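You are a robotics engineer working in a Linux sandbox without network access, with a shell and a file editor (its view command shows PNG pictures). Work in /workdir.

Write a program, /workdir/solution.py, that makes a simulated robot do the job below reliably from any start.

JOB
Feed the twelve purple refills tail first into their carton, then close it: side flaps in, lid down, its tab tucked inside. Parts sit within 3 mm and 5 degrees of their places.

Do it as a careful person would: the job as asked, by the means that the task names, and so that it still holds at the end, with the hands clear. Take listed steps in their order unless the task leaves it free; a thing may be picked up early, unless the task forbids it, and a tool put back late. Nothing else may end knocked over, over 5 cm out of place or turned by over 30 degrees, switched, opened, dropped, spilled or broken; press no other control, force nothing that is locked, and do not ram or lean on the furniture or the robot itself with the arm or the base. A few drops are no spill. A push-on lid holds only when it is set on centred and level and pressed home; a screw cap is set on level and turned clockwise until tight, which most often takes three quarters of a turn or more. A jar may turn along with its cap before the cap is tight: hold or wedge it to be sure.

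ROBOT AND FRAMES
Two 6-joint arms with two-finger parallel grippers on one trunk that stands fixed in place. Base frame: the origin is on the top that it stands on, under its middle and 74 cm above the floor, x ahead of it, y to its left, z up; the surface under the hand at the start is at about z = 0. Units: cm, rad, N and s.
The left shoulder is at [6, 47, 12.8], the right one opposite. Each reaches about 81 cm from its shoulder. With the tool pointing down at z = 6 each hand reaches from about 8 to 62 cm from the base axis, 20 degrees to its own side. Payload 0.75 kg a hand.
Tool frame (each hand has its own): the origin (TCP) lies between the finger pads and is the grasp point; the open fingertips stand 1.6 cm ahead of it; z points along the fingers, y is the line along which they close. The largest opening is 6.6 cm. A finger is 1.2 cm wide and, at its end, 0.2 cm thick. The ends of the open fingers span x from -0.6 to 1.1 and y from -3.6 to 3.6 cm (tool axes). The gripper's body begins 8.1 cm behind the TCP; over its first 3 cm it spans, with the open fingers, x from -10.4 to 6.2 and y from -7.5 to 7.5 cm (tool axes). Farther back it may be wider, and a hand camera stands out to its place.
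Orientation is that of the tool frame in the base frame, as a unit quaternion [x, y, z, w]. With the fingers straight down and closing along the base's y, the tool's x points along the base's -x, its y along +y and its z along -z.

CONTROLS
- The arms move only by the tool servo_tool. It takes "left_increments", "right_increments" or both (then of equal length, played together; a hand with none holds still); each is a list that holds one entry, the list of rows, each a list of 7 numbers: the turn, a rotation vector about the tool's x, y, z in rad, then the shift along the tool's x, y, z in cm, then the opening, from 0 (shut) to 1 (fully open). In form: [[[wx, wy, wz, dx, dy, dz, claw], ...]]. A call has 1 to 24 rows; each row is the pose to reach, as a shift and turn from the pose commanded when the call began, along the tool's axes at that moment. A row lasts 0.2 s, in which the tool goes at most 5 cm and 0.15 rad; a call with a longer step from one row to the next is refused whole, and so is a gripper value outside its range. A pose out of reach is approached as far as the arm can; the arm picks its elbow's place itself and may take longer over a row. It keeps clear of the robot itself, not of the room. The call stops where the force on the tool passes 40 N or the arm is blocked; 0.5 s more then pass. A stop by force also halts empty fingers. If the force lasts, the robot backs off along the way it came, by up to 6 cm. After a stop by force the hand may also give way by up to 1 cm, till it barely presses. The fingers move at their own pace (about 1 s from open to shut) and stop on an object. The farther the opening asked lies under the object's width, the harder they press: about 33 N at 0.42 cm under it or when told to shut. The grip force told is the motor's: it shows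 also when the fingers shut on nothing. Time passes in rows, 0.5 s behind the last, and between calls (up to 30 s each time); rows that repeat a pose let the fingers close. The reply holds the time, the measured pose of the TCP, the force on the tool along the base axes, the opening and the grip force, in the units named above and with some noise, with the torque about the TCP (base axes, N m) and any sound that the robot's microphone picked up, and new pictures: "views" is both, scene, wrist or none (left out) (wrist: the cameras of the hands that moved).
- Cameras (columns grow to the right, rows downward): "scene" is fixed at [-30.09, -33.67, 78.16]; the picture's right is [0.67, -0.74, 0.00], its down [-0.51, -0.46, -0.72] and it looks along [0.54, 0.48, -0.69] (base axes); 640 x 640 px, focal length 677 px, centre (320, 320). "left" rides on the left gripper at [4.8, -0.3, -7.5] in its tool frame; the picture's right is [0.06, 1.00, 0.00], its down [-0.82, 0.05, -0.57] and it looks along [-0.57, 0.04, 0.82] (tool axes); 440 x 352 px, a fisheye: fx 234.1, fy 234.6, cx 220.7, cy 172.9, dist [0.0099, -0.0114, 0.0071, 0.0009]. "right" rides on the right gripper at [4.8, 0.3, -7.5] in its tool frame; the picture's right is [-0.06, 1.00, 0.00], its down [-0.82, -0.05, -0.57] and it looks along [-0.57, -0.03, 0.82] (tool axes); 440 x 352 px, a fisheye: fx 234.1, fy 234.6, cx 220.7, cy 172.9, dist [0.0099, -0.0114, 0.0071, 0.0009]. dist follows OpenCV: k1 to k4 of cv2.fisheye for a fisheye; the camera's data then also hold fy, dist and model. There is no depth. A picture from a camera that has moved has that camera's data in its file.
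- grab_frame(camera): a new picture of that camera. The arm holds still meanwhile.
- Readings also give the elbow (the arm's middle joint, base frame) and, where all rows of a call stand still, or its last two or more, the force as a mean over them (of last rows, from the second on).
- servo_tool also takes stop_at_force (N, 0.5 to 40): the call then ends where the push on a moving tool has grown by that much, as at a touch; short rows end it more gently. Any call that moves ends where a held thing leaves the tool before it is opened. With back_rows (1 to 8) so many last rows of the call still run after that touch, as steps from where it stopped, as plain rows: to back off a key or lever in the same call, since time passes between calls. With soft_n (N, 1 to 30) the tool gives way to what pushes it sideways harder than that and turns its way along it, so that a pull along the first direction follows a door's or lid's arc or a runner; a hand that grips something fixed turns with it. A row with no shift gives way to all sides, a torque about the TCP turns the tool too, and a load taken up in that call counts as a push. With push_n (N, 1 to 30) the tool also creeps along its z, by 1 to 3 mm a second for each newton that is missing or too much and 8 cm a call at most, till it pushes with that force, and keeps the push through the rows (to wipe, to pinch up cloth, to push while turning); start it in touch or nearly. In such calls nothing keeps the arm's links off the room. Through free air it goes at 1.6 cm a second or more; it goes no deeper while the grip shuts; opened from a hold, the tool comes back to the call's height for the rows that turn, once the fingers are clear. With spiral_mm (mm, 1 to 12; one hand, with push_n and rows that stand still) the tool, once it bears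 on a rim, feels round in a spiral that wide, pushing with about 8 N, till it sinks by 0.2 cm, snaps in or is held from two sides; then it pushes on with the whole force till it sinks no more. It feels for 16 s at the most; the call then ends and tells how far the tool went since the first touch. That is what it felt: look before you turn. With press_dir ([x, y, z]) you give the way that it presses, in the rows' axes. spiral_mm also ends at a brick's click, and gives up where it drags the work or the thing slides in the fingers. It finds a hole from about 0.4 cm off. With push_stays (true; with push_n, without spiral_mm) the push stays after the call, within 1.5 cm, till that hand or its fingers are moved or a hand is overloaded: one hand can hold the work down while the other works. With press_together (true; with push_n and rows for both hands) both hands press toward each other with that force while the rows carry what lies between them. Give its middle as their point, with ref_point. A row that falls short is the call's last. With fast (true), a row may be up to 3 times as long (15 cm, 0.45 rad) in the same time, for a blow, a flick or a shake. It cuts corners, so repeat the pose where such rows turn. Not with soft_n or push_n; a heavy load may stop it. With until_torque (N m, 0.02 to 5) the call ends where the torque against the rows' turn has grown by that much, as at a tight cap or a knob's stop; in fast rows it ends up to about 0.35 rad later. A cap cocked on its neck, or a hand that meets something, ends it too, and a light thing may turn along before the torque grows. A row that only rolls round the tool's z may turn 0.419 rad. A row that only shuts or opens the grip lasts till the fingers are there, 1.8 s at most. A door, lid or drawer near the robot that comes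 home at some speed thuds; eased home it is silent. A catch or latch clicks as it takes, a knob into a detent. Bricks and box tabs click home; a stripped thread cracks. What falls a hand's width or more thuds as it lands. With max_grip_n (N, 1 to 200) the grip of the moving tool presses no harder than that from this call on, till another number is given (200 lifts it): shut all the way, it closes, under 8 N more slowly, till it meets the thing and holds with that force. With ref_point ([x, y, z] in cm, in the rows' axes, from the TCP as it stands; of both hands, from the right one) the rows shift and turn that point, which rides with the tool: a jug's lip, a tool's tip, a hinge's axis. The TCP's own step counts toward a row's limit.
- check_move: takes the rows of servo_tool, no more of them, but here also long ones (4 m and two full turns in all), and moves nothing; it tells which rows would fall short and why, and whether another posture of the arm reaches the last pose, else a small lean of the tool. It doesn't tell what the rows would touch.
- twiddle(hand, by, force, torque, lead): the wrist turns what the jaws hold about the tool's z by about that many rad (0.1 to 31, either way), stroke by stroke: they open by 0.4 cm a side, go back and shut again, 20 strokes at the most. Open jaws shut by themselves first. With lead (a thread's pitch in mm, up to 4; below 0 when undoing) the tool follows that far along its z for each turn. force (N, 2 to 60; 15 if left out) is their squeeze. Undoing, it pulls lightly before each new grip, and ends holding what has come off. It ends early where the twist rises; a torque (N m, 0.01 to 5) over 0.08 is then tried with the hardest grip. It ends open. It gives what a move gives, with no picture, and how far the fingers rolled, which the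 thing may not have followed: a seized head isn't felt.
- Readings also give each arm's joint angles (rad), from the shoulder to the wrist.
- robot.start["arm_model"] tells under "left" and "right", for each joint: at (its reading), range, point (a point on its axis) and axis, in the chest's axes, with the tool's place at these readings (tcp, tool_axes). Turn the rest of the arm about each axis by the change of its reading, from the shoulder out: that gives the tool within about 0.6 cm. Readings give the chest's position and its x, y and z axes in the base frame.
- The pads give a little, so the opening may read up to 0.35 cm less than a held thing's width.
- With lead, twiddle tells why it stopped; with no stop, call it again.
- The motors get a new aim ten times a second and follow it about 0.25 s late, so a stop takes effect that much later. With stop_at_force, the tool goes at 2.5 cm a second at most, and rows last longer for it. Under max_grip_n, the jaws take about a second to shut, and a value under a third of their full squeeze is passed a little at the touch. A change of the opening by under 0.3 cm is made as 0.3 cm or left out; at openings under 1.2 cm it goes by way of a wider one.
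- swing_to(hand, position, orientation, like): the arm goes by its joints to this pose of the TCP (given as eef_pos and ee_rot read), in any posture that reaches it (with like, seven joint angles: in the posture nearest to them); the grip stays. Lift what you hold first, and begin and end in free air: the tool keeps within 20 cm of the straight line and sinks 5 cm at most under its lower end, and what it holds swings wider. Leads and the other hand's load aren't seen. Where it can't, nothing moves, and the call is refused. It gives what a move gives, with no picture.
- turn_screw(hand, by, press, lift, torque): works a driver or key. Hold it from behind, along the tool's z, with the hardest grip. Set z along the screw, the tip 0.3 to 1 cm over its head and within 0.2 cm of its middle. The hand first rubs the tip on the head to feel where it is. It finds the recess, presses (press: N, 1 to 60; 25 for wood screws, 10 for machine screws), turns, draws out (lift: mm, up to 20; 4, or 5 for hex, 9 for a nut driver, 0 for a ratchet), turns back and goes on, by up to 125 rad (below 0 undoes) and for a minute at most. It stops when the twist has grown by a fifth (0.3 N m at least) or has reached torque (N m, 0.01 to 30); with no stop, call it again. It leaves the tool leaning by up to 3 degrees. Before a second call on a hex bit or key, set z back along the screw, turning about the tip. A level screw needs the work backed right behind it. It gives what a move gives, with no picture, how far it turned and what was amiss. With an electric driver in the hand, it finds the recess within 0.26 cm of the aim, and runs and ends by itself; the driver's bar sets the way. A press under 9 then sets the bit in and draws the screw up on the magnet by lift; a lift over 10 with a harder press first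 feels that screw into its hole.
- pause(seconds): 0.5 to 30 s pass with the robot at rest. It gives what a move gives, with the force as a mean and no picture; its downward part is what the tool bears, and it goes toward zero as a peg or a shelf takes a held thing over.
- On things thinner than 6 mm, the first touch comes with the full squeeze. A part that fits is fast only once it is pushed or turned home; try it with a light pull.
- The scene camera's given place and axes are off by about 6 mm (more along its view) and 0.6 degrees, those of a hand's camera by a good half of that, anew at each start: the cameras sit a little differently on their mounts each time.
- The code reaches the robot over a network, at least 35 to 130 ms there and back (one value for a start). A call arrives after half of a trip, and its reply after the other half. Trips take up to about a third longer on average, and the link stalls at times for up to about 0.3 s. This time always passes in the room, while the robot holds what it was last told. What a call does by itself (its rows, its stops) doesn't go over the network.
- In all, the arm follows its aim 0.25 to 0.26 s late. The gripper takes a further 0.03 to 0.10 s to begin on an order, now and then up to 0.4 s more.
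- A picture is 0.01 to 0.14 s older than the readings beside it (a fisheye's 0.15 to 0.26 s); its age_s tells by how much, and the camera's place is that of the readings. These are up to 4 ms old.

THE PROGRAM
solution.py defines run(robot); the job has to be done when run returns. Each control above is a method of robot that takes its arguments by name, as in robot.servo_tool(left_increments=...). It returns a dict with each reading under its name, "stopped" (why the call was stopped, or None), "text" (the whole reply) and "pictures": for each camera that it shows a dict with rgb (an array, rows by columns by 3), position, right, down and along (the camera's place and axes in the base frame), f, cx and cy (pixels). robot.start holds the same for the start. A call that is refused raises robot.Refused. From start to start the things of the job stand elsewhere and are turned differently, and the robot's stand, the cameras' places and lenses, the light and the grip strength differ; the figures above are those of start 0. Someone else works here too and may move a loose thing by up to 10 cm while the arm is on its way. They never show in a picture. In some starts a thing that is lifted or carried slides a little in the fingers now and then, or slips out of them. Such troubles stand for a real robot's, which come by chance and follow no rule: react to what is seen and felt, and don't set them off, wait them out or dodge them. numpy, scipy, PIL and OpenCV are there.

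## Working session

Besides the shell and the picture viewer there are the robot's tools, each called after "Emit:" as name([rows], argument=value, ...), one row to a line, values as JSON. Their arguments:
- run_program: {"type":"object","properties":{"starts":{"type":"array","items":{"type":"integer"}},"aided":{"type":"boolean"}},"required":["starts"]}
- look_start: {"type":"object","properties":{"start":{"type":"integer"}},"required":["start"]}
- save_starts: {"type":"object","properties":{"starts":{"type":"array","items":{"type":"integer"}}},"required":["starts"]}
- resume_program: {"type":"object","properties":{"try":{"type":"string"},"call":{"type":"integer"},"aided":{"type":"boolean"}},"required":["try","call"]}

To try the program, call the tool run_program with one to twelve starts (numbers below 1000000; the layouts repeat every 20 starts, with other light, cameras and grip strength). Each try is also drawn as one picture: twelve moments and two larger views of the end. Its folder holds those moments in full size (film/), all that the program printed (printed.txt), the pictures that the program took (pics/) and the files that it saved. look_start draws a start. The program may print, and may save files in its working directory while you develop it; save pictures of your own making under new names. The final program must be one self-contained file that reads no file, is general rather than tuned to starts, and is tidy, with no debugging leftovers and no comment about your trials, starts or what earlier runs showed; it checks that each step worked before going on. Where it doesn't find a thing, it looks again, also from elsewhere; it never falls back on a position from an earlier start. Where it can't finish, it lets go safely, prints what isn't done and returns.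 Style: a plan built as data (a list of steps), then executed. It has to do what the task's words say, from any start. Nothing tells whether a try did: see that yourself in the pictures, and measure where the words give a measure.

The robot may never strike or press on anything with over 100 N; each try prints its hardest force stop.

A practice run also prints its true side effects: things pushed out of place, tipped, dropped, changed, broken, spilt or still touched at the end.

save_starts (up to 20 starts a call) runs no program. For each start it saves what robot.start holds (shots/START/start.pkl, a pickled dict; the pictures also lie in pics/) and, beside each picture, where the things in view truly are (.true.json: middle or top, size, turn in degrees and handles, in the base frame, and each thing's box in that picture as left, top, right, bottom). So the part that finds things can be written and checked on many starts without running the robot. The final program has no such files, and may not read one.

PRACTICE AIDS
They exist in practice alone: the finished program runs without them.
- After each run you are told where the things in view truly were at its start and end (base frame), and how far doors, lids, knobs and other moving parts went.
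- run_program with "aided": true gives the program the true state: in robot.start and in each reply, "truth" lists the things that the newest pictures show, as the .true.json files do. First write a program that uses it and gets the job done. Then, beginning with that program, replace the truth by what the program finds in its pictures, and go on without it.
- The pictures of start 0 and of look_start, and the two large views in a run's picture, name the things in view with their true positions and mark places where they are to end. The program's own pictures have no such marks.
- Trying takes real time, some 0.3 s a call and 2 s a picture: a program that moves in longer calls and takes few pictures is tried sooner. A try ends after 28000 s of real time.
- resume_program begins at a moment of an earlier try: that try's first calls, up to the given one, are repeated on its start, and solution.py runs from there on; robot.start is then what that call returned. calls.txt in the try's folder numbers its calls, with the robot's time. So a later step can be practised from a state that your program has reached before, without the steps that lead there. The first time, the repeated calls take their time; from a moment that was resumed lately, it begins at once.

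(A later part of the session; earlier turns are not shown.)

```bash
cd /workdir; cat src/c_arm.py; cat src/a_geo.py
```

```text
# ---------------------------------------------------------------- the arms

OPENING = 6.6
# A finger's outline as its hand's camera sees it, wide open, in the tool frame.
FINGER = np.array([[1.852, 5.299, -3.171], [0.858, 3.332, 1.637], [-0.105, 3.286, 1.532], [-2.067, 3.772, -4.5]])
TIP = np.array([-0.1, 0, 1.55])            # the lowest corner of the shut fingers
POSTURE = [0.8, -0.4, 0, 2.0, 0.5, 0.9, 2.3]
DEAD_BAND = np.array([4, 8, 5.5, 3.5, 3.5, 3.5]) * 1e-3   # rad that a joint trails its aim by friction
SAG = 1.0                  # by which a hand hangs under its aim


class Trouble(Exception):
    """A step could not be done."""


class Dropped(Trouble):
    """The refill has left the fingers."""


def fit_fingers(given, brightness):
    """A hand camera laid onto the outline of its open fingers, and the share of the worse one that matches."""
    points, tangents = [], []
    for side in (1, -1):
        corners = FINGER * [1, side, 1]
        for i, (first, last, count) in enumerate([(0.05, 0.92, 14), (0.25, 0.75, 5), (0.04, 0.95, 24)]):
            edge = corners[i + 1] - corners[i]
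            points += [corners[i] + t * edge for t in np.linspace(first, last, count)]
            tangents += [side * unit(edge)] * count
    points, tangents = np.array(points), np.array(tangents)
    stiffness = np.diag(1 / np.array([0.9, 0.9, 1.2, 0.0105, 0.0105, 0.0105]) ** 2)
    strain = np.zeros(6)
    for reach in (20, 12, 6, 3, 2):
        camera = given.nudged(strain)
        uv, n, _ = camera.normals(points, tangents)
        offset, rise = steepest_rise(np.sqrt(brightness), uv, n, reach)
        good = rise > 0.3 * np.median(rise)
        step, rest = robust_step(camera.slopes(points[good], n[good]), offset[good],
                                 max(0.5, reach / 5), stiffness, strain)
        strain = strain + step
    good[good] = abs(rest) < 0.7
    return given.nudged(strain), good.reshape(2, -1).mean(1).min()


def past_fingers(mount, width):
    """1 where a hand's camera sees past its own fingers, else 0."""
    height, breadth = mount.rgb.shape[:2]
    free = np.ones((height, breadth), np.uint8)
    for side, far in ((1, breadth + 50), (-1, -50)):
        a, b, c, d = (FINGER - [0, (OPENING - width) / 2, 0]) * [1, side, 1]
        uv = mount.project([a, (a + b) / 2, b, c, d, d + 0.45 * (d - c)])
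        corners = np.vstack([[far, uv[0, 1] - 12], uv[0] - [0, 10], uv[1:],
                             [uv[-1, 0], height + 50], [far, height + 50]])
        cv2.fillPoly(free, [np.round(corners).astype(np.int32)], 0)
    return cv2.erode(free, np.ones((9, 9), np.uint8)).astype(np.float32)


class Offsets:
    """How far a hand truly is from its readings (a shift and a turn, base frame).

    This is a smooth function of the hand's pose, learnt from all its pictures as a Gaussian
    process. The board may drift meanwhile; its age counts how far it may have done so.
    """

    SPREAD = np.diag(np.array([1.2, 1.2, 1.2, 0.05, 0.05, 0.05]) ** 2)
    DRIFT = np.diag(np.array([0.01, 0.01, 0, 0, 0, 0.0002]) ** 2)

    def __init__(self):
        self.seen, self.firmness, self.pull = np.zeros((0, 13)), [], []
        self.weights, self.gain = np.zeros(0), np.zeros((0, 0))

    @staticmethod
    def key(p, R, age):
        return np.r_[p / 40, R.ravel() / 1.8, age][None]

    def kernel(self, a, b):
        d = cdist(a[:, :12], b[:, :12])
        smooth = 1 + np.exp(-d * d / 2) + 0.003 * np.exp(-3 * d)
        return np.kron(smooth, self.SPREAD) + np.kron(np.minimum.outer(a[:, 12], b[:, 12]), self.DRIFT)

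    def mean(self, key):
        return self.kernel(key, self.seen) @ self.weights

    def doubt(self, key):
        k = self.kernel(key, self.seen)
        return self.kernel(key, key) - k @ self.gain @ k.T

    def learn(self, key, offset, firmness):
        """Takes in the offset that a picture gave when weighed against what was known."""
        self.pull.append(firmness @ offset + np.linalg.solve(self.doubt(key), offset - self.mean(key)))
        self.firmness.append(firmness)
        self.seen = np.vstack([self.seen, key])
        firm = block_diag(*self.firmness)
        inverse = np.linalg.inv(np.eye(len(firm)) + firm @ self.kernel(self.seen, self.seen))
        self.weights, self.gain = inverse @ np.concatenate(self.pull), inverse @ firm


class Arm:
    """One arm, steered in the board's frame. Its camera tells how far the readings are off."""

    def __init__(self, cell, name):
        self.cell, self.name = cell, name
        self.side = 1 if name == "left" else -1
        start = cell.robot.start
        self.model = {key: np.array(value) for key, value in start["arm_model"][name].items()}
        camera, (p, R) = Camera(start["pictures"][name]), self.reading()
        self.given = self.mount = camera.at(R.T @ (camera.p - p), R.T @ camera.R)
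        self.brightest = blurred(camera.rgb).mean(2)
        self.offsets = Offsets()
        self.aim, self.slack, self.opening = self.reading(), np.zeros(6), OPENING
        self.meant = None          # where the last move led, had nothing held the tool back
        self.load = None

    def reading(self):
        state = self.cell.state
        return (np.array(state[self.name + "_eef_pos"], float),
                Rotation.from_quat(state[self.name + "_ee_rot"]).as_matrix())

    def width(self):
        return self.cell.state[self.name + "_grip_width"]

    def joints(self):
        return np.array(self.cell.state[self.name + "_joint angles"], float)

    def pose(self):
        """Where the tool truly is on the board."""
        p, R = self.reading()
        offset = self.offsets.mean(Offsets.key(p, R, self.cell.age))
        return self.cell.axes.T @ (p + offset[:3] - self.cell.origin), self.cell.axes.T @ turn(offset[3:]) @ R

    def as_read(self, p, R):
        """What the readings are where the tool truly is at this pose on the board."""
        true = read = self.cell.origin + self.cell.axes @ p, self.cell.axes @ R
        for _ in range(3):
            offset = self.offsets.mean(Offsets.key(*read, self.cell.age))
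            read = true[0] - offset[:3], turn(-offset[3:]) @ true[1]
        return read

    def tilted(self, tilt, roll=0.0):
        """Fingers closing along x, leaning by tilt toward this arm, their ends swung to +x by roll."""
        s, c = np.sin(np.radians(tilt)), np.cos(np.radians(tilt))
        return turn([0, -np.radians(roll), 0]) @ axes([0, -self.side * s, -c], [0, -self.side * c, s])

    def jacobian(self, joints):
        model, R, t, lines = self.model, np.eye(3), np.zeros(3), []
        for axis, point, angle in zip(model["axis"], model["point"], joints - model["at"]):
            lines.append((R @ axis, R @ point + t))
            step = turn(axis * angle)
            t, R = t + R @ (point - step @ point), R @ step
        tcp = R @ model["tcp"] + t
        return np.array([np.r_[np.cross(a, tcp - o), a] for a, o in lines if a.any()]).T

    def aims(self, start, way, speed, least=1):
        """Aims that lead the tool from start (as read) along the way, each joint's friction allowed for."""
        joints = self.joints()
        driven = self.model["axis"].any(1)
        p, R = start
        lead, lead_turn, slack = self.aim[0] - p, self.aim[1] @ R.T, self.slack
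        for goal, goal_R in (self.as_read(*pose) for pose in way):
            step = np.r_[goal - p, turn_of(goal_R @ R.T)]
            count = max(least, int(max(np.linalg.norm(step[:3]) / speed, np.linalg.norm(step[3:]) / 0.1)) + 1)
            for _ in range(count):
                p, R = p + step[:3] / count, turn(step[3:] / count) @ R
                J = self.jacobian(joints)
                change = np.linalg.lstsq(J, step / count, rcond=1e-4)[0]
                joints[driven] += change
                slack = np.where(abs(change) * count > 0.001, DEAD_BAND * np.sign(change), slack)
                extra = J @ (slack - self.slack)
                yield p + lead + extra[:3], turn(extra[3:]) @ lead_turn @ R, slack

    def play(self, aims, openings=None, **options):
        """Sends the aims, with an opening in cm for each; False where card sliding off a finger cut that short."""
        steps = list(zip(aims, openings or [self.opening] * len(aims)))
        for i in range(0, len(steps), 24):
            p0, R0 = self.aim
            part = steps[i:i + 24]
            rows = [np.r_[turn_of(R0.T @ R), R0.T @ (p - p0), opening / OPENING].tolist() for (p, R, _), opening in part]
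            stopped = self.cell.call("servo_tool", **{self.name + "_increments": [rows]}, **options)["stopped"]
            (p, R, self.slack), self.opening = part[-1]
            self.aim = self.reading() if stopped else (p, R)
            if stopped:
                self.meant = self.pose()
                if "held thing" not in stopped:
                    raise Trouble(stopped)
                if self.load is not None:
                    raise Dropped("the refill has slipped out")
                arm = self.cell.arms["left" if "left hand" in stopped else "right"]
                arm.aim = p, R = arm.reading()
                arm.play([(p + [0, 0, SAG], R, arm.slack)] * 2)
                return False
        return True

    def move(self, *way, speed=2.5, opening=None, **options):
        """Goes through the poses (position, axes) at speed cm a row."""
        if opening is not None:
            self.opening = opening
        aims = list(self.aims(self.reading(), way, speed))
        self.meant = way[-1]
        if not self.play(aims + aims[-1:], **options):
            self.move(way[-1], speed=speed)

    def glide(self, pose, opening=0.0, pressing=False, **options):
        """Goes slowly to the pose, the opening in step. A pressing tool does not make up for its lag."""
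        aims = list(self.aims(self.as_read(*self.meant) if pressing else self.reading(), [pose], 1.0, 6))
        openings = np.linspace(self.opening, opening, len(aims) + 1)[1:].tolist()
        self.meant = pose
        if not self.play(aims + aims[-1:], openings + [opening], **options):
            self.move(pose, speed=0.5)

    def miss(self, pose):
        """How far the tool is from the pose, in cm, a turn counted at 15 cm from it."""
        p, R = self.pose()
        return max(np.linalg.norm(p - pose[0]), 15 * np.linalg.norm(turn_of(pose[1] @ R.T)))

    def settle(self, pose, within=0.12, tries=3):
        for _ in range(tries):
            if self.miss(pose) < within:
                break
            self.move(pose, speed=1.5)
        self.meant = pose

    def creep(self, point, goal):
        """Edges a point of the tool frame to an x and y by shoulder and elbow, which slip least."""
        for _ in range(16):
            p, R = self.pose()
            gap = goal - (p + R @ point)[:2]
            if abs(gap).max() < 0.07:
                break
            J = self.jacobian(self.joints())[:, [0, 2]]
            motion = self.cell.axes.T @ (J[:3] + np.cross(J[3:].T, self.reading()[1] @ point).T)
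            change = np.linalg.solve(motion[:2], gap)
            change = np.where(abs(change) > 0.001, np.clip(change, -0.003, 0.003), 0)
            slack = self.slack.copy()
            slack[[0, 2]] = np.where(change, DEAD_BAND[[0, 2]] * np.sign(change), slack[[0, 2]])
            step = J @ (change + 0.3 * (slack - self.slack)[[0, 2]])
            self.play([(self.aim[0] + step[:3], turn(step[3:]) @ self.aim[1], slack)] * 2)

    def grip(self, opening, rows=4, **options):
        self.opening = opening
        self.play([(*self.aim, self.slack)] * rows, **options)

    def swing(self, pose):
        p, R = self.as_read(*pose)
        self.cell.call("swing_to", hand=self.name, position=p.tolist(), like=POSTURE,
                       orientation=Rotation.from_matrix(R).as_quat().tolist())
        self.cell.call("pause", seconds=1)
        self.aim, self.slack = (p, R), np.zeros(6)

    def calibrate(self):
        """Finds how the camera sits on the hand. Only the fingers stay dark in all pictures."""
        self.brightest = np.maximum(self.brightest, blurred(self.camera().rgb).mean(2))
        self.mount, match = fit_fingers(self.given, self.brightest)
        if match < 0.7:
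            raise Trouble(f"the {self.name} hand's camera does not make out its fingers")

    def camera(self):
        """A new picture, placed on the board by the readings."""
        p, R = self.pose()
        return Camera(self.cell.picture(self.name)).at(p + R @ self.mount.p, R @ self.mount.R)

    def locate(self):
        """Corrects the readings by a picture of the board; returns the camera, or None."""
        cell, guess = self.cell, self.camera()
        p, R = self.reading()
        key, free = Offsets.key(p, R, cell.age), past_fingers(self.mount, self.width())
        to_nudge = np.kron(np.eye(2), cell.axes.T)
        to_nudge[:3, 3:] = cell.axes.T @ np.cross(np.eye(3), R @ self.mount.p).T
        doubt = to_nudge @ self.offsets.doubt(key) @ to_nudge.T
        span = min(9, int(np.degrees(3 * np.sqrt(doubt.diagonal()[3:].max()))))
        start = aim(guess, cell.slots, free, span) if span > 1 else guess
        camera, match, firmness = fit_board(start, cell.slots, free, guess, EDGE_NOISE ** 2 * np.linalg.inv(doubt))
        if match < 0.6:
            return None
        true_R = cell.axes @ camera.R @ self.mount.R.T
        offset = np.r_[cell.origin + cell.axes @ camera.p - true_R @ self.mount.p - p, turn_of(true_R @ R.T)]
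        self.offsets.learn(key, offset, to_nudge.T @ firmness @ to_nudge / EDGE_NOISE ** 2)
        cell.age += 1
        return camera

    def look(self):
        """Like locate, for places where the hand must not go on unless it has seen the board."""
        camera = self.locate() or self.locate()
        if camera is None:
            raise Trouble(f"the {self.name} hand's camera does not find the board")
        return camera


class Cell:
    """The robot, its newest readings and what is known of the board."""

    def __init__(self, robot):
        self.robot, self.state = robot, dict(robot.start)
        self.origin, self.axes, self.view = np.zeros(3), np.eye(3), None
        self.slots, self.age = list(SLOTS), 0
        self.arms = {name: Arm(self, name) for name in ("left", "right")}

    def call(self, control, **arguments):
        reply = getattr(self.robot, control)(**arguments)
        self.state.update(reply)
        return reply

    def picture(self, camera):
        return self.call("grab_frame", camera=camera)["pictures"][camera]

    def survey(self):
        """A new scene picture placed in the board's frame, which follows the board where that has moved."""
        camera, known = Camera(self.picture("scene")), self.view
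        view = find_board(camera, self.slots, known)
        if view is None:
            return known and camera.at(known.p, known.R)
        ends = np.array([[0, 22, 6], [0, -22, 6]])
        moved = known is not None and abs(view.project(ends) - known.project(ends)).max() > 2.5
        if known is None or moved:
            self.view, (self.origin, self.axes) = view, board_frame(camera, view)
        if moved:
            self.age += 2500
            raise Trouble("the board has moved")
        return view
"""Feeds twelve refills into their carton and closes it.

All poses are given in the frame of the work board: its origin is on the table under the carton,
x points to the lid's hinge, y along the racks, z up. Lengths are in cm.
"""
import copy
from collections import namedtuple
from contextlib import suppress

import cv2
import numpy as np
from scipy.linalg import block_diag
from scipy.ndimage import map_coordinates
from scipy.spatial.distance import cdist
from scipy.spatial.transform import Rotation

# ---------------------------------------------------------------- geometry


def unit(v):
    return np.asarray(v, float) / np.linalg.norm(v)


def turn(rotvec):
    return cv2.Rodrigues(np.asarray(rotvec, float))[0]


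def turn_of(R):
    return Rotation.from_matrix(R).as_rotvec()


def axes(z, x):
    z = unit(z)
    x = unit(np.asarray(x, float) - z * np.dot(x, z))
    return np.stack([x, np.cross(z, x), z], 1)


class Camera:
    """A pinhole or fisheye camera at position p with axes R (right, down, along)."""

    def __init__(self, picture):
        self.rgb = picture["rgb"]
        self.p = np.array(picture["position"], float)
        self.R = axes(picture["along"], picture["right"])
        self.f = np.array([picture["f"], picture.get("fy", picture["f"])], float)
        self.c = np.array([picture["cx"], picture["cy"]], float)
        self.k = np.array(picture["dist"], float) if picture.get("model") == "fisheye" else None

    def at(self, p, R):
        other = copy.copy(self)
        other.p, other.R = p, R
        return other

    def nudged(self, step):
        return self.at(self.p + step[:3], turn(step[3:]) @ self.R)

    def _bulge(self, angle):
        return np.polyval([*self.k[::-1], 1], angle * angle)

    def project(self, points):
        q = (np.asarray(points, float) - self.p) @ self.R
        if self.k is None:
            return q[..., :2] / q[..., 2:] * self.f + self.c
        r = np.linalg.norm(q[..., :2], axis=-1, keepdims=True) + 1e-12
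        angle = np.arctan2(r, q[..., 2:])
        return q[..., :2] / r * angle * self._bulge(angle) * self.f + self.c

    def rays(self, pixels):
        m = (np.asarray(pixels, float) - self.c) / self.f
        if self.k is None:
            d = np.concatenate([m, np.ones_like(m[..., :1])], -1)
        else:
            r = np.linalg.norm(m, axis=-1, keepdims=True) + 1e-12
            angle = r
            for _ in range(5):
                angle = r / self._bulge(angle)
            d = np.concatenate([m / r * np.sin(angle), np.cos(angle)], -1)
        return d @ self.R.T / np.linalg.norm(d, axis=-1, keepdims=True)

    def normals(self, points, tangents):
        """Pixels of points on edges, the edges' normals there, and their pixels per cm."""
        uv = self.project(points)
        t = (self.project(points + 0.02 * tangents) - uv) / 0.02
        scale = np.linalg.norm(t, axis=1) + 1e-9
        return uv, np.stack([-t[:, 1], t[:, 0]], 1) / scale[:, None], scale

    def slopes(self, points, normals):
        """How far points move along their normals in the picture as the camera is nudged."""
        uv = self.project(points)
        return np.stack([((self.nudged(e * 1e-4).project(points) - uv) * normals).sum(1) / 1e-4
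                         for e in np.eye(6)], 1)


def sample(image, uv):
    return map_coordinates(image, [uv[..., 1], uv[..., 0]], order=1, mode="nearest")


def blurred(image, sigma=0.7):
    return cv2.GaussianBlur(image.astype(np.float32), (0, 0), sigma)


def warmth(rgb):
    """Red less blue: high on wood, low on the mat."""
    image = blurred(rgb)
    return image[..., 0] - image[..., 2]


def steepest_rise(image, uv, normals, reach):
    """Offset along each normal of the steepest rise of the image, and its height."""
    s = np.arange(-reach - 1, reach + 1.01, 0.5)
    profile = sample(image, uv[:, None] + s[None, :, None] * normals[:, None])
    rise, s = profile[:, 4:] - profile[:, :-4], s[2:-2]
    j = np.clip((rise * (1 - 0.3 * (s / reach) ** 2)).argmax(1), 1, len(s) - 2)
    a, b, c = (rise[np.arange(len(j)), j + i] for i in (-1, 0, 1))
    return s[j] + 0.5 * np.clip(0.5 * (a - c) / np.minimum(a - 2 * b + c, -1e-6), -1, 1), b


def robust_step(slopes, offsets, scale, stiffness, strain):
    """The step that explains the offsets, outliers aside, against a prior already off by strain."""
    step = np.zeros(slopes.shape[1])
    for _ in range(8):
        w = 1 / (1 + ((offsets - slopes @ step) / scale) ** 2)
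        step = np.linalg.solve(slopes.T @ (slopes * w[:, None]) + stiffness,
                               slopes.T @ (w * offsets) - stiffness @ strain)
    return step, offsets - slopes @ step
```

```bash
cd /workdir; cat src/e68.py; echo ------; cat src/e55.py; echo -----; cat src/y_fill.py; echo -----; cat src/z_dbg.py
```

```text
GRASP=19.35
def pick(arm):
    slot = next((slot for slot in arm.cell.slots if slot[1] * arm.side > 0), None)
    x, y = slot[0], abs(slot[1])
    over, head = steep(arm, x, y + 0.85, 22.3), steep(arm, x, y + 0.85, GRASP)
    arm.move(steep(arm, x, y, 26), over, opening=2.6)
    arm.cell.survey()
    arm.look()
    arm.settle(over, 0.3, 1)
    arm.move(head, speed=1.2)
    arm.settle(head, 0.15, 2)
    arm.look()
    arm.grip(0, 5)
    arm.load = Load(arm, slot)
    p, R = arm.pose()
    arm.cell.slots.remove(slot)
    arm.move((p + [0, 0, 6], R), speed=1.2)
def led(arm,pose):
    p,R=arm.as_read(*pose); lead=np.mean(arm.leads[-5:],0)
    return p+lead[:3],turn(lead[3:])@R
Goal=namedtuple('Goal','x y z lean push room',defaults=[.9])
def way(load,g):
    arm=load.arm; out=-arm.side
    goal=np.array([g.x+BIAS[arm.name],g.y*out+BIASY[arm.name],g.z])
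    def at(t,u):
        x=min(goal[0]+g.room*t,max(goal[0],1.85)); z=g.z+4.5*u
        return load.pose([x,goal[1]-.3*out*t*(not g.push),z],min(g.lean,np.degrees((1.68-x)/(RIM-z))))
    return goal,at
def error(load,g):
    goal,at=way(load,g); return load.where()[0]-goal,np.degrees(turn_of(load.arm.pose()[1]@at(0,0)[1].T))
def stroke(load,g,prev):
    arm=load.arm; goal,at=way(load,g); slack=DEAD_BAND*[1,1,1,1,-1,-1]
    rows=[]
    if prev is not None:
        was=way(load,prev)[1]; rows=[was(.6,0),was(1.2,0),was(1.2,.5)] if prev.push else [was(.6,.25),was(1.2,.6)]
        a,b=was(1.2,1)[0],at(1,1)[0]; k=2+int(abs(a-b)[1]/.25)
        rows+=[(a+(b-a)*(i+1)/k,at(1,1)[1]) for i in range(k)]+[at(1,1)]*2
    rows+=[at(t,t) for t in (.8,.6,.4,.2,0,0,0)]
    arm.play([(*led(arm,r),slack) for r in rows])
    p,R=arm.reading()
    if not g.push: arm.leads.append(np.r_[arm.aim[0]-p,turn_of(arm.aim[1]@R.T)])
def note(load,g,tag):
    arm=load.arm; arm.locate(); dump('stroke %s'%D.step[12:]); tail,up=load.where(); e,off=error(load,g)
    log('creep',D.step[12:],arm.name[0],tag,way(load,g)[0],e+[0,0,0],off,tail+9*up,'max 0')
def lower(load,n):
    arm=load.arm; out=-arm.side; mouth=load.where()[0]; G=goals(n); prev=None
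    first=not hasattr(arm,'leads'); trial=Goal(.6,.5,5.5,-1,False); g=trial if first else G[0]
    arm.move(load.pose([*mouth[:2],17]),way(load,g)[1](1,1),speed=1)
    if first:
        p,R=arm.reading(); arm.leads=[np.r_[arm.aim[0]-p,turn_of(arm.aim[1]@R.T)]]
        for i in range(4): stroke(load,trial,prev); arm.leads=arm.leads[i==0:]; prev=trial
        arm.locate()
    for g in G:
        for i in range(20):
            stroke(load,g,prev); prev=g
            for look in (0,1):
                e,off=error(load,g)
                bad=max(e[0]-.1,0)*20 if g.push else max(abs(e[1])/.035,abs(e[2])/.3,abs(off).max()/.4,abs(e[0])/(.15 if n<11 else .07))
                good=bad<1+.06*i or g.push and i>=2
                if look or not (good or i==0): break
                note(load,g,('push' if g.push else 'go')+str(i))
            log('all',D.step[12:],arm.name[0],'push' if g.push else 'go',i,e,off)
            if good: break
def _lg(arm, tight):
    arm.load = None; before=arm.pose()
    arm.grip(0.6)
    p, R = arm.pose(); log('all','   opened',p-before[0],np.degrees(turn_of(R@before[1].T)))
    arm.move((p + [0, 0, 2.0], R), speed=1)
    arm.move(steep(arm, -.3, 0, 26.5),opening=5.3)
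    keep(arm,arm.locate() or arm.camera(),'fill')
    arm.move(steep(arm, 0, 12, 27))
_let_go=_lg
def feed(cell, attempt, hand, n):
    arm = cell.arms[hand]; other,=[a for a in cell.arms.values() if a is not arm]
    if abs(other.pose()[0][1]) < 22: park(other)
    if arm.load is None: pick(arm)
    enter(arm.load, min(1.62,max(.5,C[n]+1)), (.4 if n%2 else -.6) * arm.side)
    lower(arm.load, n)
    let_go(arm, False)
BIAS={'left':-.02,'right':.07}; BIASY={'left':.06,'right':-.06}
C=[-2.15+.22*((n+1)//2)+.41*(n//2) for n in range(12)]
OVER=.12; Y=1.15
SHORT=[1.6,1.6,1.35,1.15,.9,.8,.8,.8,.8,.8,.65,.27]
def goals(n):
    G=[Goal(C[n-1]+.41-OVER,-.6 if n%2 else .8,5.5 if n%2 else 4.5,.2,True,.45+.56*SHORT[n-1])] if n else []
    return G+[Goal(C[n]+SHORT[n],Y,3.7,-np.degrees((SHORT[n]-.18)/15.8),False)]
PLAN[4:16]=[Step(f"feed refill {n + 1}", feed, (("left","right","right","left")[n%4], n), 3) for n in range(12)]
def put_back(arm): pass
def tip_back(cell,attempt):
    arm=cell.arms['left']; at=lambda x,y,z:(np.array([x,y,z],float),arm.tilted(FLAT))
    stand_by(arm); arm.look(); arm.move(at(0,7,20.5)); arm.locate(); arm.move(at(0,5,19.5),at(0,1.8,18.4),speed=1); arm.locate(); arm.settle(at(0,1.8,18.4),.2)
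    arm.move(at(1.9,1.8,18.4),speed=.15); arm.locate(); dump('tipped'); log('ob',tips(arm),parts(),cell.state['left_wrist_force'])
    arm.move(at(0,1.8,18.4),speed=.15); arm.move(at(0,7,20.5),speed=1); stand_by(arm); arm.move(steep(arm,0,10,28))
PLAN[16:]=[Step('look',close_up,(),1),Step('tip',tip_back,(),1),Step('look again',close_up,(),1)]
------
D.trace=False
def leans():
    T=[(*(np.array(t['centre'])-D.O),t['tilt']) for t in D.truth if t['name']=='purple ink refill']
    S=sorted([r for r in T if abs(r[1])<4],key=lambda r:-r[0])
    return ''.join('.' if r[3]==90 else 'abcdefghijklmnopqrstuvwxyz'[r[3]-91] if r[3]>90 else str(90-r[3]) for r in S)+' %.2f'%np.mean([r[0] for r in S] or [9])
def see(arm,tag):
    arm.cell.picture(arm.name); dump(tag); log('ob',D.n,tag,leans(),parts(),tips(arm))
_gl=Arm.glide
def glide(self,*a,**k):
    _gl(self,*a,**k); see(self,sys._getframe(1).f_code.co_name)
Arm.glide=glide
def trial(cell,attempt):
    arm=cell.arms['left']; at=lambda x:steep(arm,x,0,20.6)
    arm.move(steep(arm,0,0,25),opening=OPENING); arm.look(); arm.move(at(0),speed=1); arm.look(); see(arm,'astride')
    for x in (1.7,-1.7,1.7,-1.5,1.3,-1.3,1.2,-1.1):
        arm.move(at(x),speed=.15); see(arm,'push %.1f'%x); arm.move(at(0),speed=.15); see(arm,'back')
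    arm.move(steep(arm,0,0,27))
PLAN[20:]=[Step('trial',trial,(),1)]
def carry_out(cell,step,_c=carry_out):
    if step.words=='trial': state_of(cell,20)
    return _c(cell,step)
-----

# ---- fill study hooks
import json
_let_go=let_go
def dump(tag):
    if D.truth: log('truth',json.dumps(dict(tag=tag,n=D.n,O=D.O.tolist(),truth=D.truth)))
def let_go(arm,*a,**k):
    arm.cell.picture(arm.name); p,R=arm.pose(); tail,up=arm.load.where() if arm.load else (p*0,p*0)
    log('release',D.step,arm.name[0],tail,np.degrees(up[:2])); dump('held '+D.step)
    _let_go(arm,*a,**k); dump(D.step)
def close_up(cell,attempt):
    arm=cell.arms['left']
    for y,z in ((-1,27),(0.5,24.5)):
        arm.move(steep(arm,-0.5,y,z+1.5),opening=5.3); arm.move(steep(arm,-0.5,y,z),speed=1); cell.call('pause',seconds=1)
        keep(arm,arm.look(),'fill'); dump('end')
    arm.move(steep(arm,0,0,27),steep(arm,0,12,27))
def fill_only():
    PLAN[16:]=[Step('look',close_up,(),1)]
def fill_and_close():
    PLAN.insert(16,Step('look',close_up,(),1))
-----

# ---- development hooks
import pickle,sys,zlib,base64
np.set_printoptions(precision=2,suppress=True,linewidth=170)
class D: n=0; truth=None; O=None; cell=None; step=''; S=None; first=0; last=99; keep=False; trace=True
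def log(name,*a): print(*a,file=open(name+'.txt','a'))
_call=Cell.call
def call(self,control,**a):
    r=_call(self,control,**a); D.n+=1; D.cell=self
    if D.O is None and self.robot.start.get('truth'):
        for t in self.robot.start['truth']:
            if t['name'].endswith('lid'): D.O=np.array([18.8,t['pivot'][1],0])
    if r.get('truth') and control=='grab_frame': D.truth=r['truth']
    if r.get('stopped') and not ('tuck' in D.step and 'held thing' in r['stopped']): print(f'[{D.n}] STOP',D.step,r['stopped'][:70])
    extra=[l for l in r.get('text','').split('\n') if not l.startswith(('clock','left_','right_','chest','left joints','right joints'))]
    if extra and control!='grab_frame': log('extra',D.n,D.step,extra)
    return r
Cell.call=call
def keep(arm,cam,tag):
    pickle.dump(dict(rgb=cam.rgb,p=cam.p,R=cam.R,f=cam.f,c=cam.c,k=cam.k,arm=arm.name,pose=arm.pose(),mount=(arm.mount.p,arm.mount.R),truth=D.truth,O=D.O,slots=list(arm.cell.slots)),open(f'{D.n:04d}_{arm.name[0]}_{tag}.pkl','wb'))
_locate=Arm.locate
def locate(self):
    p0,R0=self.pose(); cam=_locate(self); p,R=self.pose()
    log('locate',f'[{D.n}] {self.name[0]} {D.step}','LOST' if cam is None else '',p,'jump',p-p0,np.degrees(turn_of(R@R0.T)).round(1))
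    return cam
Arm.locate=locate
_above=view_from_above
def view_from_above(arm):
    cam=_above(arm); keep(arm,cam,'top'); log('close',D.n,'TOP %.1f'%lid_angle(cam),flap_shows(cam,1),flap_shows(cam,-1),parts()); return cam
def tips(a):
    p,R=a.pose(); c=R[:,1]*np.sign(R[0,1]); w=a.width()
    return 'F%s B%s w%.2f %.0fN'%((p+R@TIP-c*w/2)[[0,2]]-[0,RIM],(p+R@TIP+c*w/2)[[0,2]]-[0,RIM],w,a.cell.state[a.name+'_gripper_force']) if w>.3 else 'T%s'%((p+R@TIP)-[0,0,RIM])
def parts():
    if not D.truth: return ''
    d={t['name'][18:]:t for t in D.truth if 'now' in t}
    return ' '.join('%s %g'%(k[:3],v['now']) for k,v in sorted(d.items()))+(' %s'%(np.array(d['lid']['pivot'])-D.O).round(1)[:2] if 'lid' in d else '')
def inside():
    if not D.truth: return ''
    T=[(*(t['centre']-D.O),t['tilt']) for t in D.truth if 'refill' in t['name'] and 'carton' not in t['name'] and abs(t['centre'][1]-D.O[1])<4 and 'board' not in t['name']]
    return ' '.join('(%.1f %.1f|%g%s)'%(t[0],t[1],t[3],' HIGH%.1f'%t[2] if t[2]>10.7 else '') for t in sorted(T,key=lambda t:(t[1]>0,-t[0])))
_glide=Arm.glide
def glide(self,*a,**k):
    ok=_glide(self,*a,**k)
    if D.trace and D.O is not None: self.cell.picture('scene')
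    log('close',D.n,self.name[0],sys._getframe(1).f_code.co_name,tips(self),parts()); return ok
Arm.glide=glide
_grip=Arm.grip
def grip(self,*a,**k):
    ok=_grip(self,*a,**k)
    if 'tuck' in D.step and sys._getframe(1).f_code.co_name=='sink_tab':
        if D.trace and D.O is not None: self.cell.picture('scene')
        log('close',D.n,self.name[0],'loosen',tips(self),parts())
    return ok
Arm.grip=grip
_settle=Arm.settle
def settle(self,*a,**k):
    _settle(self,*a,**k)
    if 'tuck' in D.step and sys._getframe(1).f_code.co_name in('hold_lid','pinch_tab') and self.pose()[0][2]<23.5:
        if D.trace and D.O is not None: self.cell.picture('scene')
        log('close',D.n,self.name[0],'settled',tips(self),parts(),'est %.1f'%lid_under(self.cell.arms['right']))
Arm.settle=settle
_swing_of=swing_of
def swing_of(*a):
    r=_swing_of(*a); log('log',D.n,'swing',r if r is None else round(np.degrees(r),1)); return r
def held(load,tag):
    if not D.truth: return
    tail,up=load.where(); mid=tail+9*up
    T=[(np.array(t['centre'])-D.O,t['tilt']) for t in D.truth if t['name']=='purple ink refill']
    c,tilt=min(T,key=lambda t:np.linalg.norm(t[0]-mid))
    log('held',D.n,D.step,load.arm.name[0],tag,c-mid,tilt,'w %.2f %.0fN'%(load.arm.width(),load.arm.cell.state[load.arm.name+'_gripper_force']))
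_inspect=Load.inspect
def inspect(self,view):
    held(self,'mouth'); return _inspect(self,view)
Load.inspect=inspect
_creep=Arm.creep
def creep(self,*a):
    if self.load: held(self.load,'low')
    return _creep(self,*a)
Arm.creep=creep
def state_of(cell,number):
    cam=lambda c:{k:v for k,v in c.__dict__.items() if k!='rgb'}
    d=dict(cell=dict({k:v for k,v in cell.__dict__.items() if k not in('robot','state','arms')},view=cam(cell.view)),O=D.O,n=D.n,number=number,arms={h:dict({k:v for k,v in a.__dict__.items() if k not in('cell','mount','offsets','given','brightest')},
        mount=cam(a.mount),offsets=(a.offsets.seen,a.offsets.firmness,a.offsets.pull)) for h,a in cell.arms.items()})
    print('STATE',D.n,repr(base64.b85encode(zlib.compress(pickle.dumps(d)))),file=open(f'state_{number}_{D.n}.txt','w'))
def restore(robot,S):
    S=pickle.loads(zlib.decompress(base64.b85decode(S)))
    def cam(d): m=Camera.__new__(Camera); m.__dict__.update(d); m.rgb=np.zeros((352,440,3),np.uint8); return m
    cell=Cell.__new__(Cell); cell.robot=robot; cell.state=dict(robot.start); cell.__dict__.update(S['cell']); cell.view=cam(cell.view); cell.arms={}
    if 'left_eef_pos' not in robot.start: cell.state.update(robot.pause(seconds=.5))
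    D.n=S['n']; D.O=S['O']; D.first=S['number']
    for h,s in S['arms'].items():
        a=Arm.__new__(Arm); a.cell=cell; s=dict(s); a.mount=cam(s.pop('mount')); a.offsets=o=Offsets(); o.seen,o.firmness,o.pull=s.pop('offsets'); a.__dict__.update(s); cell.arms[h]=a
        firm=block_diag(*o.firmness); inv=np.linalg.inv(np.eye(len(firm))+firm@o.kernel(o.seen,o.seen)); o.weights,o.gain=inv@np.concatenate(o.pull),inv@firm
    return cell
_carry=carry_out
def carry_out(cell,step):
    number=PLAN.index(step)+D.first; D.step=step.words
    if number in (4,16,19): state_of(cell,number)
    ok=_carry(cell,step)
    if 4<=number: log('log',D.n,step.words,inside())
    return ok
_run=run
def run(robot):
    global Cell
    if D.S:
        cell=restore(robot,D.S); Cell=lambda robot:cell; del PLAN[:D.first]
    _run(robot); print(parts())
_enter=enter
def enter(load,x,y):
    _move=Arm.move; zs=[]
    def move(self,*a,**k): _move(self,*a,**k); zs.append(round(load.where()[0][2],1))
    Arm.move=move
    try: _enter(load,x,y)
    finally: Arm.move=_move; log('carry',D.step,load.arm.name[0],*zs)
```

```bash
cd /workdir; cat src/b_board.py; cat start0/pics/000_scene.true.json 2>/dev/null | head -c 3000; ls start0 start0/pics
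```

```text
# ---------------------------------------------------------------- the work board

RIM, HALF_X, HALF_Y = 20.1, 2.27, 2.63     # the carton's mouth
FLOOR = 1.5                                # the carton's floor
FLAP, LID, TAB = 1.85, 4.1, 1.3            # lengths from the creases
LENGTH, WIDTH, SLOT_FOOT = 18.0, 2.7, 1.3  # a refill, and where its tail stands in a rack
SLOTS = [(x, side * y) for y in (22.5, 18.0, 13.5) for x in (-4.0, 4.0) for side in (1, -1)]

# The mat, the carton's holder and the four racks, as pairs of opposite corners.
BLOCKS = np.array([((-8.37, -26.86, 0.829), (8.37, 26.86, 0.83)),
                   ((-3.83, -4.22, 0.83), (3.83, 4.22, 6.97))]
                  + [((x - 1.62, y - 7.21, 0.83), (x + 1.62, y + 7.21, 6.02))
                     for x in (-4, 4) for y in (-18, 18)])
CARTON = [((-2.5, -2.85, 6), (2.5, 2.85, 20.2)), ((-2.1, -3.7, 20), (2.3, 3.7, 22)),
          ((2, -2.8, 20), (3.4, 2.8, 22.5)), ((3, -2.8, 21.5), (5.3, 2.8, 25))]
EDGE_NOISE = 1.5                           # px, allowing for errors that neighbours share
EDGE_BIAS = 0.48                           # px by which wood bleeds into the mat


def block_edges(step):
    """Points along all edges of the blocks, their directions and their blocks' numbers."""
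    rows = []
    for i, (low, high) in enumerate(BLOCKS):
        for a in range(3):
            u, v = (a + 1) % 3, (a + 2) % 3
            n = max(1, int((high[a] - low[a]) / step))
            for pu in (low[u], high[u]):
                for pv in (low[v], high[v]):
                    part = np.zeros((n, 7))
                    part[:, a] = low[a] + (high[a] - low[a]) * (np.arange(n) + 0.5) / n
                    part[:, u], part[:, v], part[:, 3 + a], part[:, 6] = pu, pv, 1, i
                    rows.append(part)
    rows = np.concatenate(rows)
    return rows[:, :3], rows[:, 3:6], rows[:, 6].astype(int)


EDGES = block_edges(0.6)


def first_hit(origin, rays, boxes):
    """The number of the box that each ray meets first (-1: none), and the distance."""
    d = np.where(abs(rays) < 1e-9, 1e-9, rays)[:, None, :]
    a, b = (boxes[None, :, 0] - origin) / d, (boxes[None, :, 1] - origin) / d
    near, far = np.minimum(a, b).max(-1), np.maximum(a, b).min(-1)
    t = np.where((near < far) & (near > 0), near, 1e3)
    return np.where(t.min(1) < 1e3, t.argmin(1), -1), t.min(1)


def solids(slots):
    """The blocks and all that stands on them and may hide them."""
    refills = [((x - 0.3, y - 1.45, 6), (x + 0.3, y + 1.45, 19.4)) for x, y in slots]
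    return np.concatenate([BLOCKS, np.array(CARTON + refills, float)])


def outline(camera, slots, free):
    """Edge points at which wood borders on the mat in this view, with normals toward the wood."""
    points, tangents, block = EDGES
    low, high = BLOCKS[block, 0], BLOCKS[block, 1]
    facing = ((points <= low + 1e-6) & (camera.p < low)) | ((points >= high - 1e-6) & (camera.p > high))
    uv, n, scale = camera.normals(points, tangents)
    keep = np.where(block == 0, points[:, 2] >= high[:, 2] - 1e-6, facing.sum(1) == 1)
    keep &= ((points - camera.p) @ camera.R[:, 2] > 1) & (scale > 0.6)
    keep &= ((uv > 4) & (uv < np.array(free.shape[::-1]) - 5)).all(1) & (sample(free, uv) > 0.5)
    points, uv, n, block, facing = points[keep], uv[keep], n[keep], block[keep], facing[keep]
    ahead, behind = (first_hit(camera.p, camera.rays(uv + s * n), solids(slots))[0] for s in (2.5, -2.5))
    keep = (ahead == 0) != (behind == 0)
    keep &= np.where(ahead == 0, behind, ahead) == np.where(block == 0, -1, block)
    n = n * np.where(ahead == 0, -1, 1)[:, None]
    inward = camera.rays(uv + 2 * n)
    beside = camera.p + inward * first_hit(camera.p, inward, BLOCKS)[1][:, None]
    keep &= (block == 0) | ((abs(beside - points) * facing).sum(1) < 0.01)
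    return points[keep], uv[keep], n[keep]


def contrast(image, free, uv, normals, gap):
    """Mean rise of the image across many candidate outlines at once."""
    def pick(source, q):
        return source[np.clip(q[..., 1] + 0.5, 0, source.shape[0] - 1).astype(int),
                      np.clip(q[..., 0] + 0.5, 0, source.shape[1] - 1).astype(int)]
    rise = pick(image, uv + gap * normals) - pick(image, uv - gap * normals)
    limit = 0.5 * np.ptp(np.percentile(image, [10, 90]))
    return (np.clip(rise, -limit, limit) * pick(free, uv)).mean(-1)


def aim(camera, slots, free, span):
    """Turns the camera, by up to span degrees about each axis, onto the board's outline."""
    points, uv, n = (a[::2] for a in outline(camera, slots, np.ones_like(free)))
    if len(points) < 20:
        return camera
    steps = np.radians(np.arange(-span, span + 0.01, 1.0))
    grid = np.array([(a, b, c) for a in steps for b in steps for c in steps[::2]])
    flow = np.stack([(camera.nudged(np.r_[0, 0, 0, camera.R @ e * 0.02]).project(points) - uv) / 0.02
                     for e in np.eye(3)], -1)
    score = contrast(blurred(warmth(camera.rgb), 1.5), free, uv + np.einsum("nij,gj->gni", flow, grid), n, 3)
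    return camera.nudged(np.r_[0, 0, 0, camera.R @ grid[score.argmax()]])


def fit_board(camera, slots, free, prior, stiffness):
    """The camera laid onto the outline, the share of it that matches, and how firmly it holds."""
    image = warmth(camera.rgb)
    for reach in (8, 5, 3, 2, 2, 2):
        points, uv, n = outline(camera, slots, free)
        if len(points) < 40:
            return camera, 0.0, None
        offset, rise = steepest_rise(image, uv, n, reach)
        good = rise > max(2.0, 0.25 * np.percentile(rise, 75))
        strain = np.r_[camera.p - prior.p, turn_of(camera.R @ prior.R.T)]
        slopes = camera.slopes(points[good], n[good])
        step, rest = robust_step(slopes, offset[good] - EDGE_BIAS, max(0.5, reach / 4), stiffness, strain)
        camera = camera.nudged(step)
    slopes = slopes[abs(rest) < 0.7]
    return camera, len(slopes) / len(points), slopes.T @ slopes


def find_board(camera, slots, known=None):
    """The scene camera placed in the board's frame, or None. Known is where it was placed last."""
    free = np.ones(camera.rgb.shape[:2], np.float32)
    image = blurred(warmth(camera.rgb), 2.5)
    middle = np.array([24.0, 0, 0])
    shifts = np.array([(x, y, 0) for x in np.arange(-16, 16.1) for y in np.arange(-20, 20.1)])
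    guesses = []
    for yaw in np.radians(np.arange(-30, 31, 3)):
        R = turn([0, 0, yaw])
        view = camera.at(R.T @ (camera.p - middle), R.T @ camera.R)
        points, _, n = (a[::2] for a in outline(view, slots, free))
        if len(points) > 20:
            score = contrast(image, free, view.project(points + (shifts @ R)[:, None]), n, 4)
            guesses.append((score.max(), view.at(view.p - shifts[score.argmax()] @ R, view.R)))
    views = [view for _, view in sorted(guesses, key=lambda guess: -guess[0])[:3]]
    if known is not None:
        views.append(camera.at(known.p, known.R))
    fits = [fit_board(view, slots, free, view, np.diag([0.1] * 3 + [30.0] * 3)) for view in views]
    view, match, _ = max(fits, key=lambda fit: fit[1], default=(None, 0, None))
    return view if match > 0.45 else None


def board_frame(camera, view):
    """The board's origin and axes in the base frame, from one camera placed in both frames."""
    R = camera.R @ view.R.T
    origin = camera.p - R @ view.p
    ray = unit(origin - camera.p)
    return origin - ray * origin[2] / ray[2], turn([0, 0, turn_of(R)[2]])


def colours(camera, points):
    """The picture's colours at a grid of points."""
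    uv = camera.project(points).astype(np.float32)
    return cv2.remap(blurred(camera.rgb, 0.6), uv[..., 0], uv[..., 1], cv2.INTER_LINEAR)


def swing_of(view, head, up):
    """The turn about x by which a refill hangs out of line, from its stripes; None where none shows."""
    angles = np.radians(np.arange(-15, 15.01, 0.25))
    down, across = np.meshgrid(np.arange(5, 17, 0.15), np.arange(-2.2, 2.21, 0.1), indexing="ij")
    stripes = []
    for angle in angles:
        u = turn([angle, 0, 0]) @ up
        face = np.log(colours(view, head - down[..., None] * u + across[..., None] * np.cross(u, [1, 0, 0])) + 8)
        stripes.append(abs(np.median(np.diff(face, axis=1), axis=0)).sum() / 3)
    return angles[np.argmax(stripes)] if max(stripes) > 1.4 else None


def at_rim(x, y):
    return np.stack(np.broadcast_arrays(x, y, RIM), -1)


def patch(camera, xs, ys):
    """The colour of a rectangle at the height of the rim, relative to that of the mat."""
    here, mat = (np.median(colours(camera, at_rim(np.linspace(*x, 8)[:, None], np.linspace(*y, 8))), axis=(0, 1))
                 for x, y in ((xs, ys), ((-0.5, 0.5), (4.8, 5.5))))
    return (here + 1) / (mat + 1)


def lid_angle(camera):
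    """How far the lid stands open, in degrees. Seen from above, a raised lid widens from its hinge."""
    if patch(camera, (-1, 1.5), (-2, 1)).mean() < 1.7:
        return 90.0
    x = np.arange(-1.5, 2.1, 0.06)
    start, slope = (a.reshape(-1, 1) for a in np.meshgrid(np.arange(1.3, 3.2, 0.02), np.arange(-0.1, 0.6, 0.005)))
    y = start + slope * (HALF_X - x)
    width = widening = 0
    for side in (1, -1):
        inner, outer = (np.sqrt(colours(camera, at_rim(x, side * (y + gap)))) for gap in (-0.06, 0.06))
        best = np.linalg.norm((outer - inner).mean(1), axis=-1).argmax()
        width, widening = width + start[best, 0], widening + slope[best, 0]
    return np.degrees(np.arctan2(widening * (camera.p[2] - RIM), width + widening * (HALF_X - camera.p[0])))


def flap_shows(camera, side):
    """Whether, seen from above, plain card lies beside the mouth where the bluish mat should show."""
    red, _, blue = patch(camera, (0.6, 1.4), (3.25 * side, 3.5 * side))
    return red > 1.14 * blue
start0:
pics

start0/pics:
000_left.json
000_left.png
000_right.json
000_right.png
000_scene.json
000_scene.png
```

View /workdir/start0/pics/000_scene.png

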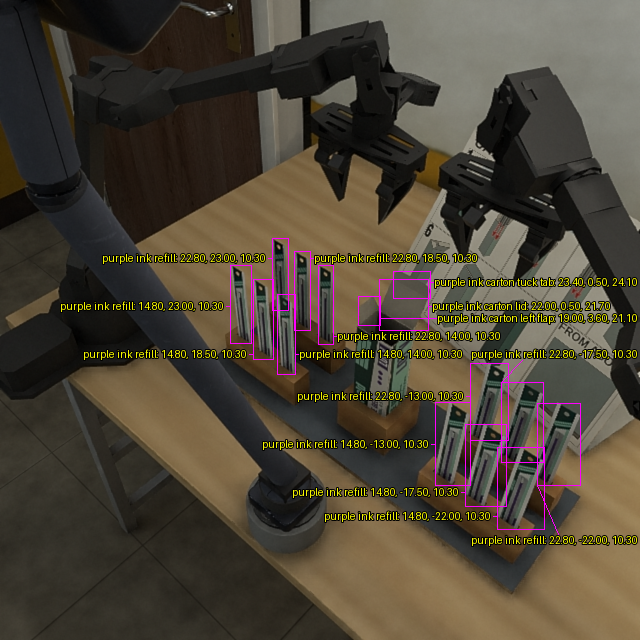

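```bash
cd /workdir; cat src/e67.py | sed -n 14,95p; cat fc.py; ls runs | tail -8
```

```text
    arm.load = Load(arm, slot)
    p, R = arm.pose()
    arm.load.depth = SLOT_FOOT+LENGTH-(p+R@TIP)[2]
    arm.cell.slots.remove(slot)
    arm.move((p + [0, 0, 6], R), speed=1.2)
def led(arm,pose):
    p,R=arm.as_read(*pose); lead=np.mean(arm.leads[-5:],0)
    return p+lead[:3],turn(lead[3:])@R
Goal=namedtuple('Goal','x y z lean twist push go')
def way(load,g):
    arm=load.arm; out=-arm.side
    goal=np.array([g.x+BIAS[arm.name],g.y*out,g.z]); room=np.clip(g.x+1.92,-.1,.9); less=np.clip((.9-room)*1.5,0,1.3)
    def at(t,u,short=0):
        tail=goal+[-room*t-short*(1-t),-.3*out*t,4.5*u]; p,R=load.pose([0,0,0],g.lean-less*t); Z=turn([0,0,np.radians(g.twist)*out])
        return tail+Z@p,Z@R
    return goal,at,room
def error(load,g):
    goal,at,_=way(load,g); return load.where()[0]-goal,np.degrees(turn_of(load.arm.pose()[1]@at(0,0)[1].T))
def stroke(load,g,prev,short):
    arm=load.arm; goal,at,room=way(load,g); slack=DEAD_BAND*[-1,1,1,1,-1,-1]
    rows=[]
    if prev is not None:
        was=way(load,prev)[1]; rows=([was(1,0),was(1.2,0),was(1,.5)] if room>.8 else [was(0,.5,.1),was(0,1,.1),was(1.2,1)])
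        a,b=rows[-1][0],at(1,1)[0]; k=2+int(abs(a-b)[1]/.25)
        rows+=[(a+(b-a)*(i+1)/k,at(1,1)[1]) for i in range(k)]+[at(1,1)]*2
    rows+=[at(t,t,short) for t in (.8,.6,.4,.2,0,0,0)]
    arm.play([(*led(arm,r),slack) for r in rows])
    p,R=arm.reading(); arm.leads.append(np.r_[arm.aim[0]-p,turn_of(arm.aim[1]@R.T)])
def lower(load,n):
    arm=load.arm; out=-arm.side; mouth=load.where()[0][0]; G=goals(n); prev=None
    first=not hasattr(arm,'leads'); trial=Goal(-.6,.5,5.5,2.,0,0,0); g=trial if first else G[0]
    arm.move(load.pose([mouth,.6*out*np.sign(g.y),17],.5),way(load,g)[1](1,1),speed=1)
    if first:
        p,R=arm.reading(); arm.leads=[np.r_[arm.aim[0]-p,turn_of(arm.aim[1]@R.T)]]
        for i in range(4): stroke(load,trial,prev,0); arm.leads=arm.leads[i==0:]; prev=trial
        arm.locate()
    for g in G:
        reached=-9; ends=[]
        for i in range(20):
            short=0 if not g.push else .11 if reached>-.03 else .09-.004*i+.06*(i==0)
            stroke(load,g,prev,short); prev=g
            for look in (0,1):
                ends[i:]=[arm.reading()]; e,off=error(load,g)
                reached=max(true_tail(load,r)[0] for r in ends)-way(load,g)[0][0]
                bad=max(abs(e[1])/(.05 if g.y>1.05 else .07),abs(e[2])/.3,abs(off).max()/.35,(-e[0]/.13 if g.push else abs(e[0])/.1 if n<11 else abs(e[0])/.04)) if g.go else 0
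                good=bad<1+.06*i and (reached>-.03 or not g.push)
                if look or not (good or i==0): break
                arm.locate(); dump('stroke %s'%D.step[12:]); tail,up=load.where(); e,off=error(load,g)
                log('creep',D.step[12:],arm.name[0],('go' if g.go else 'push')+str(i),way(load,g)[0],e+[0,0,0],off,tail+9*up,'max %.2f'%(max(true_tail(load,r)[0] for r in ends)-way(load,g)[0][0]))
            log('all',D.step[12:],arm.name[0],i,e+[short,0,0],off)
            if good: break
def true_tail(load,reading):
    arm=load.arm; cell=arm.cell; p,R=reading; offset=arm.offsets.mean(Offsets.key(p,R,cell.age))
    return cell.axes.T@(p+offset[:3]-cell.origin+turn(offset[3:])@R@load.tail)
def _lg(arm, tight):
    arm.load = None
    arm.grip(0.6)
    p, R = arm.pose()
    arm.move((p + [-.1, 0, 2.0], R), speed=1)
    arm.move(steep(arm, -.3, 0, 26.5),opening=5.3)
    keep(arm,arm.locate() or arm.camera(),'fill')
    arm.move(steep(arm, 0, 12, 27))
_let_go=_lg
def feed(cell, attempt, hand, n):
    arm = cell.arms[hand]; other,=[a for a in cell.arms.values() if a is not arm]
    if abs(other.pose()[0][1]) < 22: park(other)
    if arm.load is None: pick(arm)
    enter(arm.load, max(-1.85,min(-.2,XS[n]-.7)), -0.6 * arm.side)
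    lower(arm.load, n)
    let_go(arm, False)
BIAS={'left':-.02,'right':.07}
XS=[1.50,1.22,.81]+[.56-.65*((n-2)//2)+.24*(1-n%2) for n in range(3,12)]
SHORT=[.5,.5,.5,.35,0,.35,0,.35,0,.2,0,0]
def goals(n):
    G=[]; y=1.02 if n%2 else 1.1; slope=.042
    if n in (1,3): G.append(Goal(XS[n-1]-.41+4*slope,-.6,5.5,1.5,0,True,False))
    if n and n%2==0: G.append(Goal(XS[n-1]-.41+2.2*slope,y,3.7,1.5,0,True,n>2))
    if SHORT[n] or n==11: G.append(Goal(XS[n]-SHORT[n],y,[4.4,4.1,4.1][n] if n<3 else 3.7,2.9 if n<3 else 1.5+2*SHORT[n],0,False,True))
    return G
PLAN[4:16]=[Step(f"feed refill {n + 1}", feed, (("left","right","right","left")[n%4], n), 3) for n in range(12)]
def put_back(arm): pass
fill_only()
import sys,json,numpy as np
def pack(j):
    O=np.array(j['O']); R=[]
    for t in j['truth']:
        if t['name']=='purple ink refill' and abs(t['centre'][1]-O[1])<4 and t['centre'][2]<25:
            yaw=(t['yaw']+90)%180-90
            R.append((*(np.array(t['centre'])-O),t['tilt'],yaw,t['yaw']))
    return sorted(R,key=lambda r:-r[0])
def top(j):
    O=np.array(j['O']); s=''
    for t in j['truth']:
        if t['name'].endswith('lid'): s+='t%+.0f%+.0f '%tuple(10*(np.array(t['pivot'])-O-[2.05,0,0])[:2])
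    return s
def f(r):
    return '%.1f%s%.0f%s%d%+d%s'%(r[0],'LR'[int(r[1]>0)],abs(r[1])*10-10,'/' if r[3]!=90 else '|',abs(90-r[3]),r[4],'^%.1f'%(r[2]-10.5) if r[2]>10.7 else '')
def fmt(j): return top(j)+' '.join(f(r) for r in pack(j))
def errs(j):
    R=pack(j); out=[]
    for s in (-1,1):
        row=[r for r in R if r[1]*s>0]
        if len(row)!=6: return 'n/a'
        out.append([(r[0]-(1.63-.652*k),abs(r[1])-1.33,r[4],abs(90-r[3])) for k,r in enumerate(row)])
    E=[out[(k+i)%2][k] for k in range(6) for i in range(2)]
    return 'dx '+' '.join('%+3.0f'%(100*e[0]) for e in E)+' | dy '+' '.join('%.0f'%(-10*e[1]) for e in E)+' | tw '+' '.join('%d'%e[2] for e in E)+' | lean '+''.join('%d'%e[3] for e in E)+' | worst %.2f %.1f'%(max(np.hypot(e[0],e[1]) for e in E),max(np.hypot(e[2]*(e[3]>0),e[3]) for e in E))
if __name__=='__main__':
    mode=sys.argv[1]
    for d in sys.argv[2:]:
        J=[json.loads(l) for l in open(d+'/truth.txt')]
        if mode=='steps':
            print(d[5:])
            for j in J:
                if j['tag'].startswith('feed'): print(' ',j['tag'][12:],fmt(j))
        elif mode=='early':
            print(d[5:])
            for j in J[:24]:
                if 'trial' not in j['tag'] and 'held' not in j['tag']: print(' ',j['tag'].replace('feed refill ',''),fmt(j))
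        elif mode=='err':
            K=[j for j in J if j['tag']=='end']; print(d[5:],top(K[-1]),errs(K[-1])) if K else print(d,'no end')
        else:
            for j in J:
                if j['tag'].split()[0] in mode.split(','): print(' ',j['n'],j['tag'],fmt(j))
091_start1021
091_start1384
092_start1021
092_start1384
093_start1021
093_start1384
094_start1021
095_start1021
```

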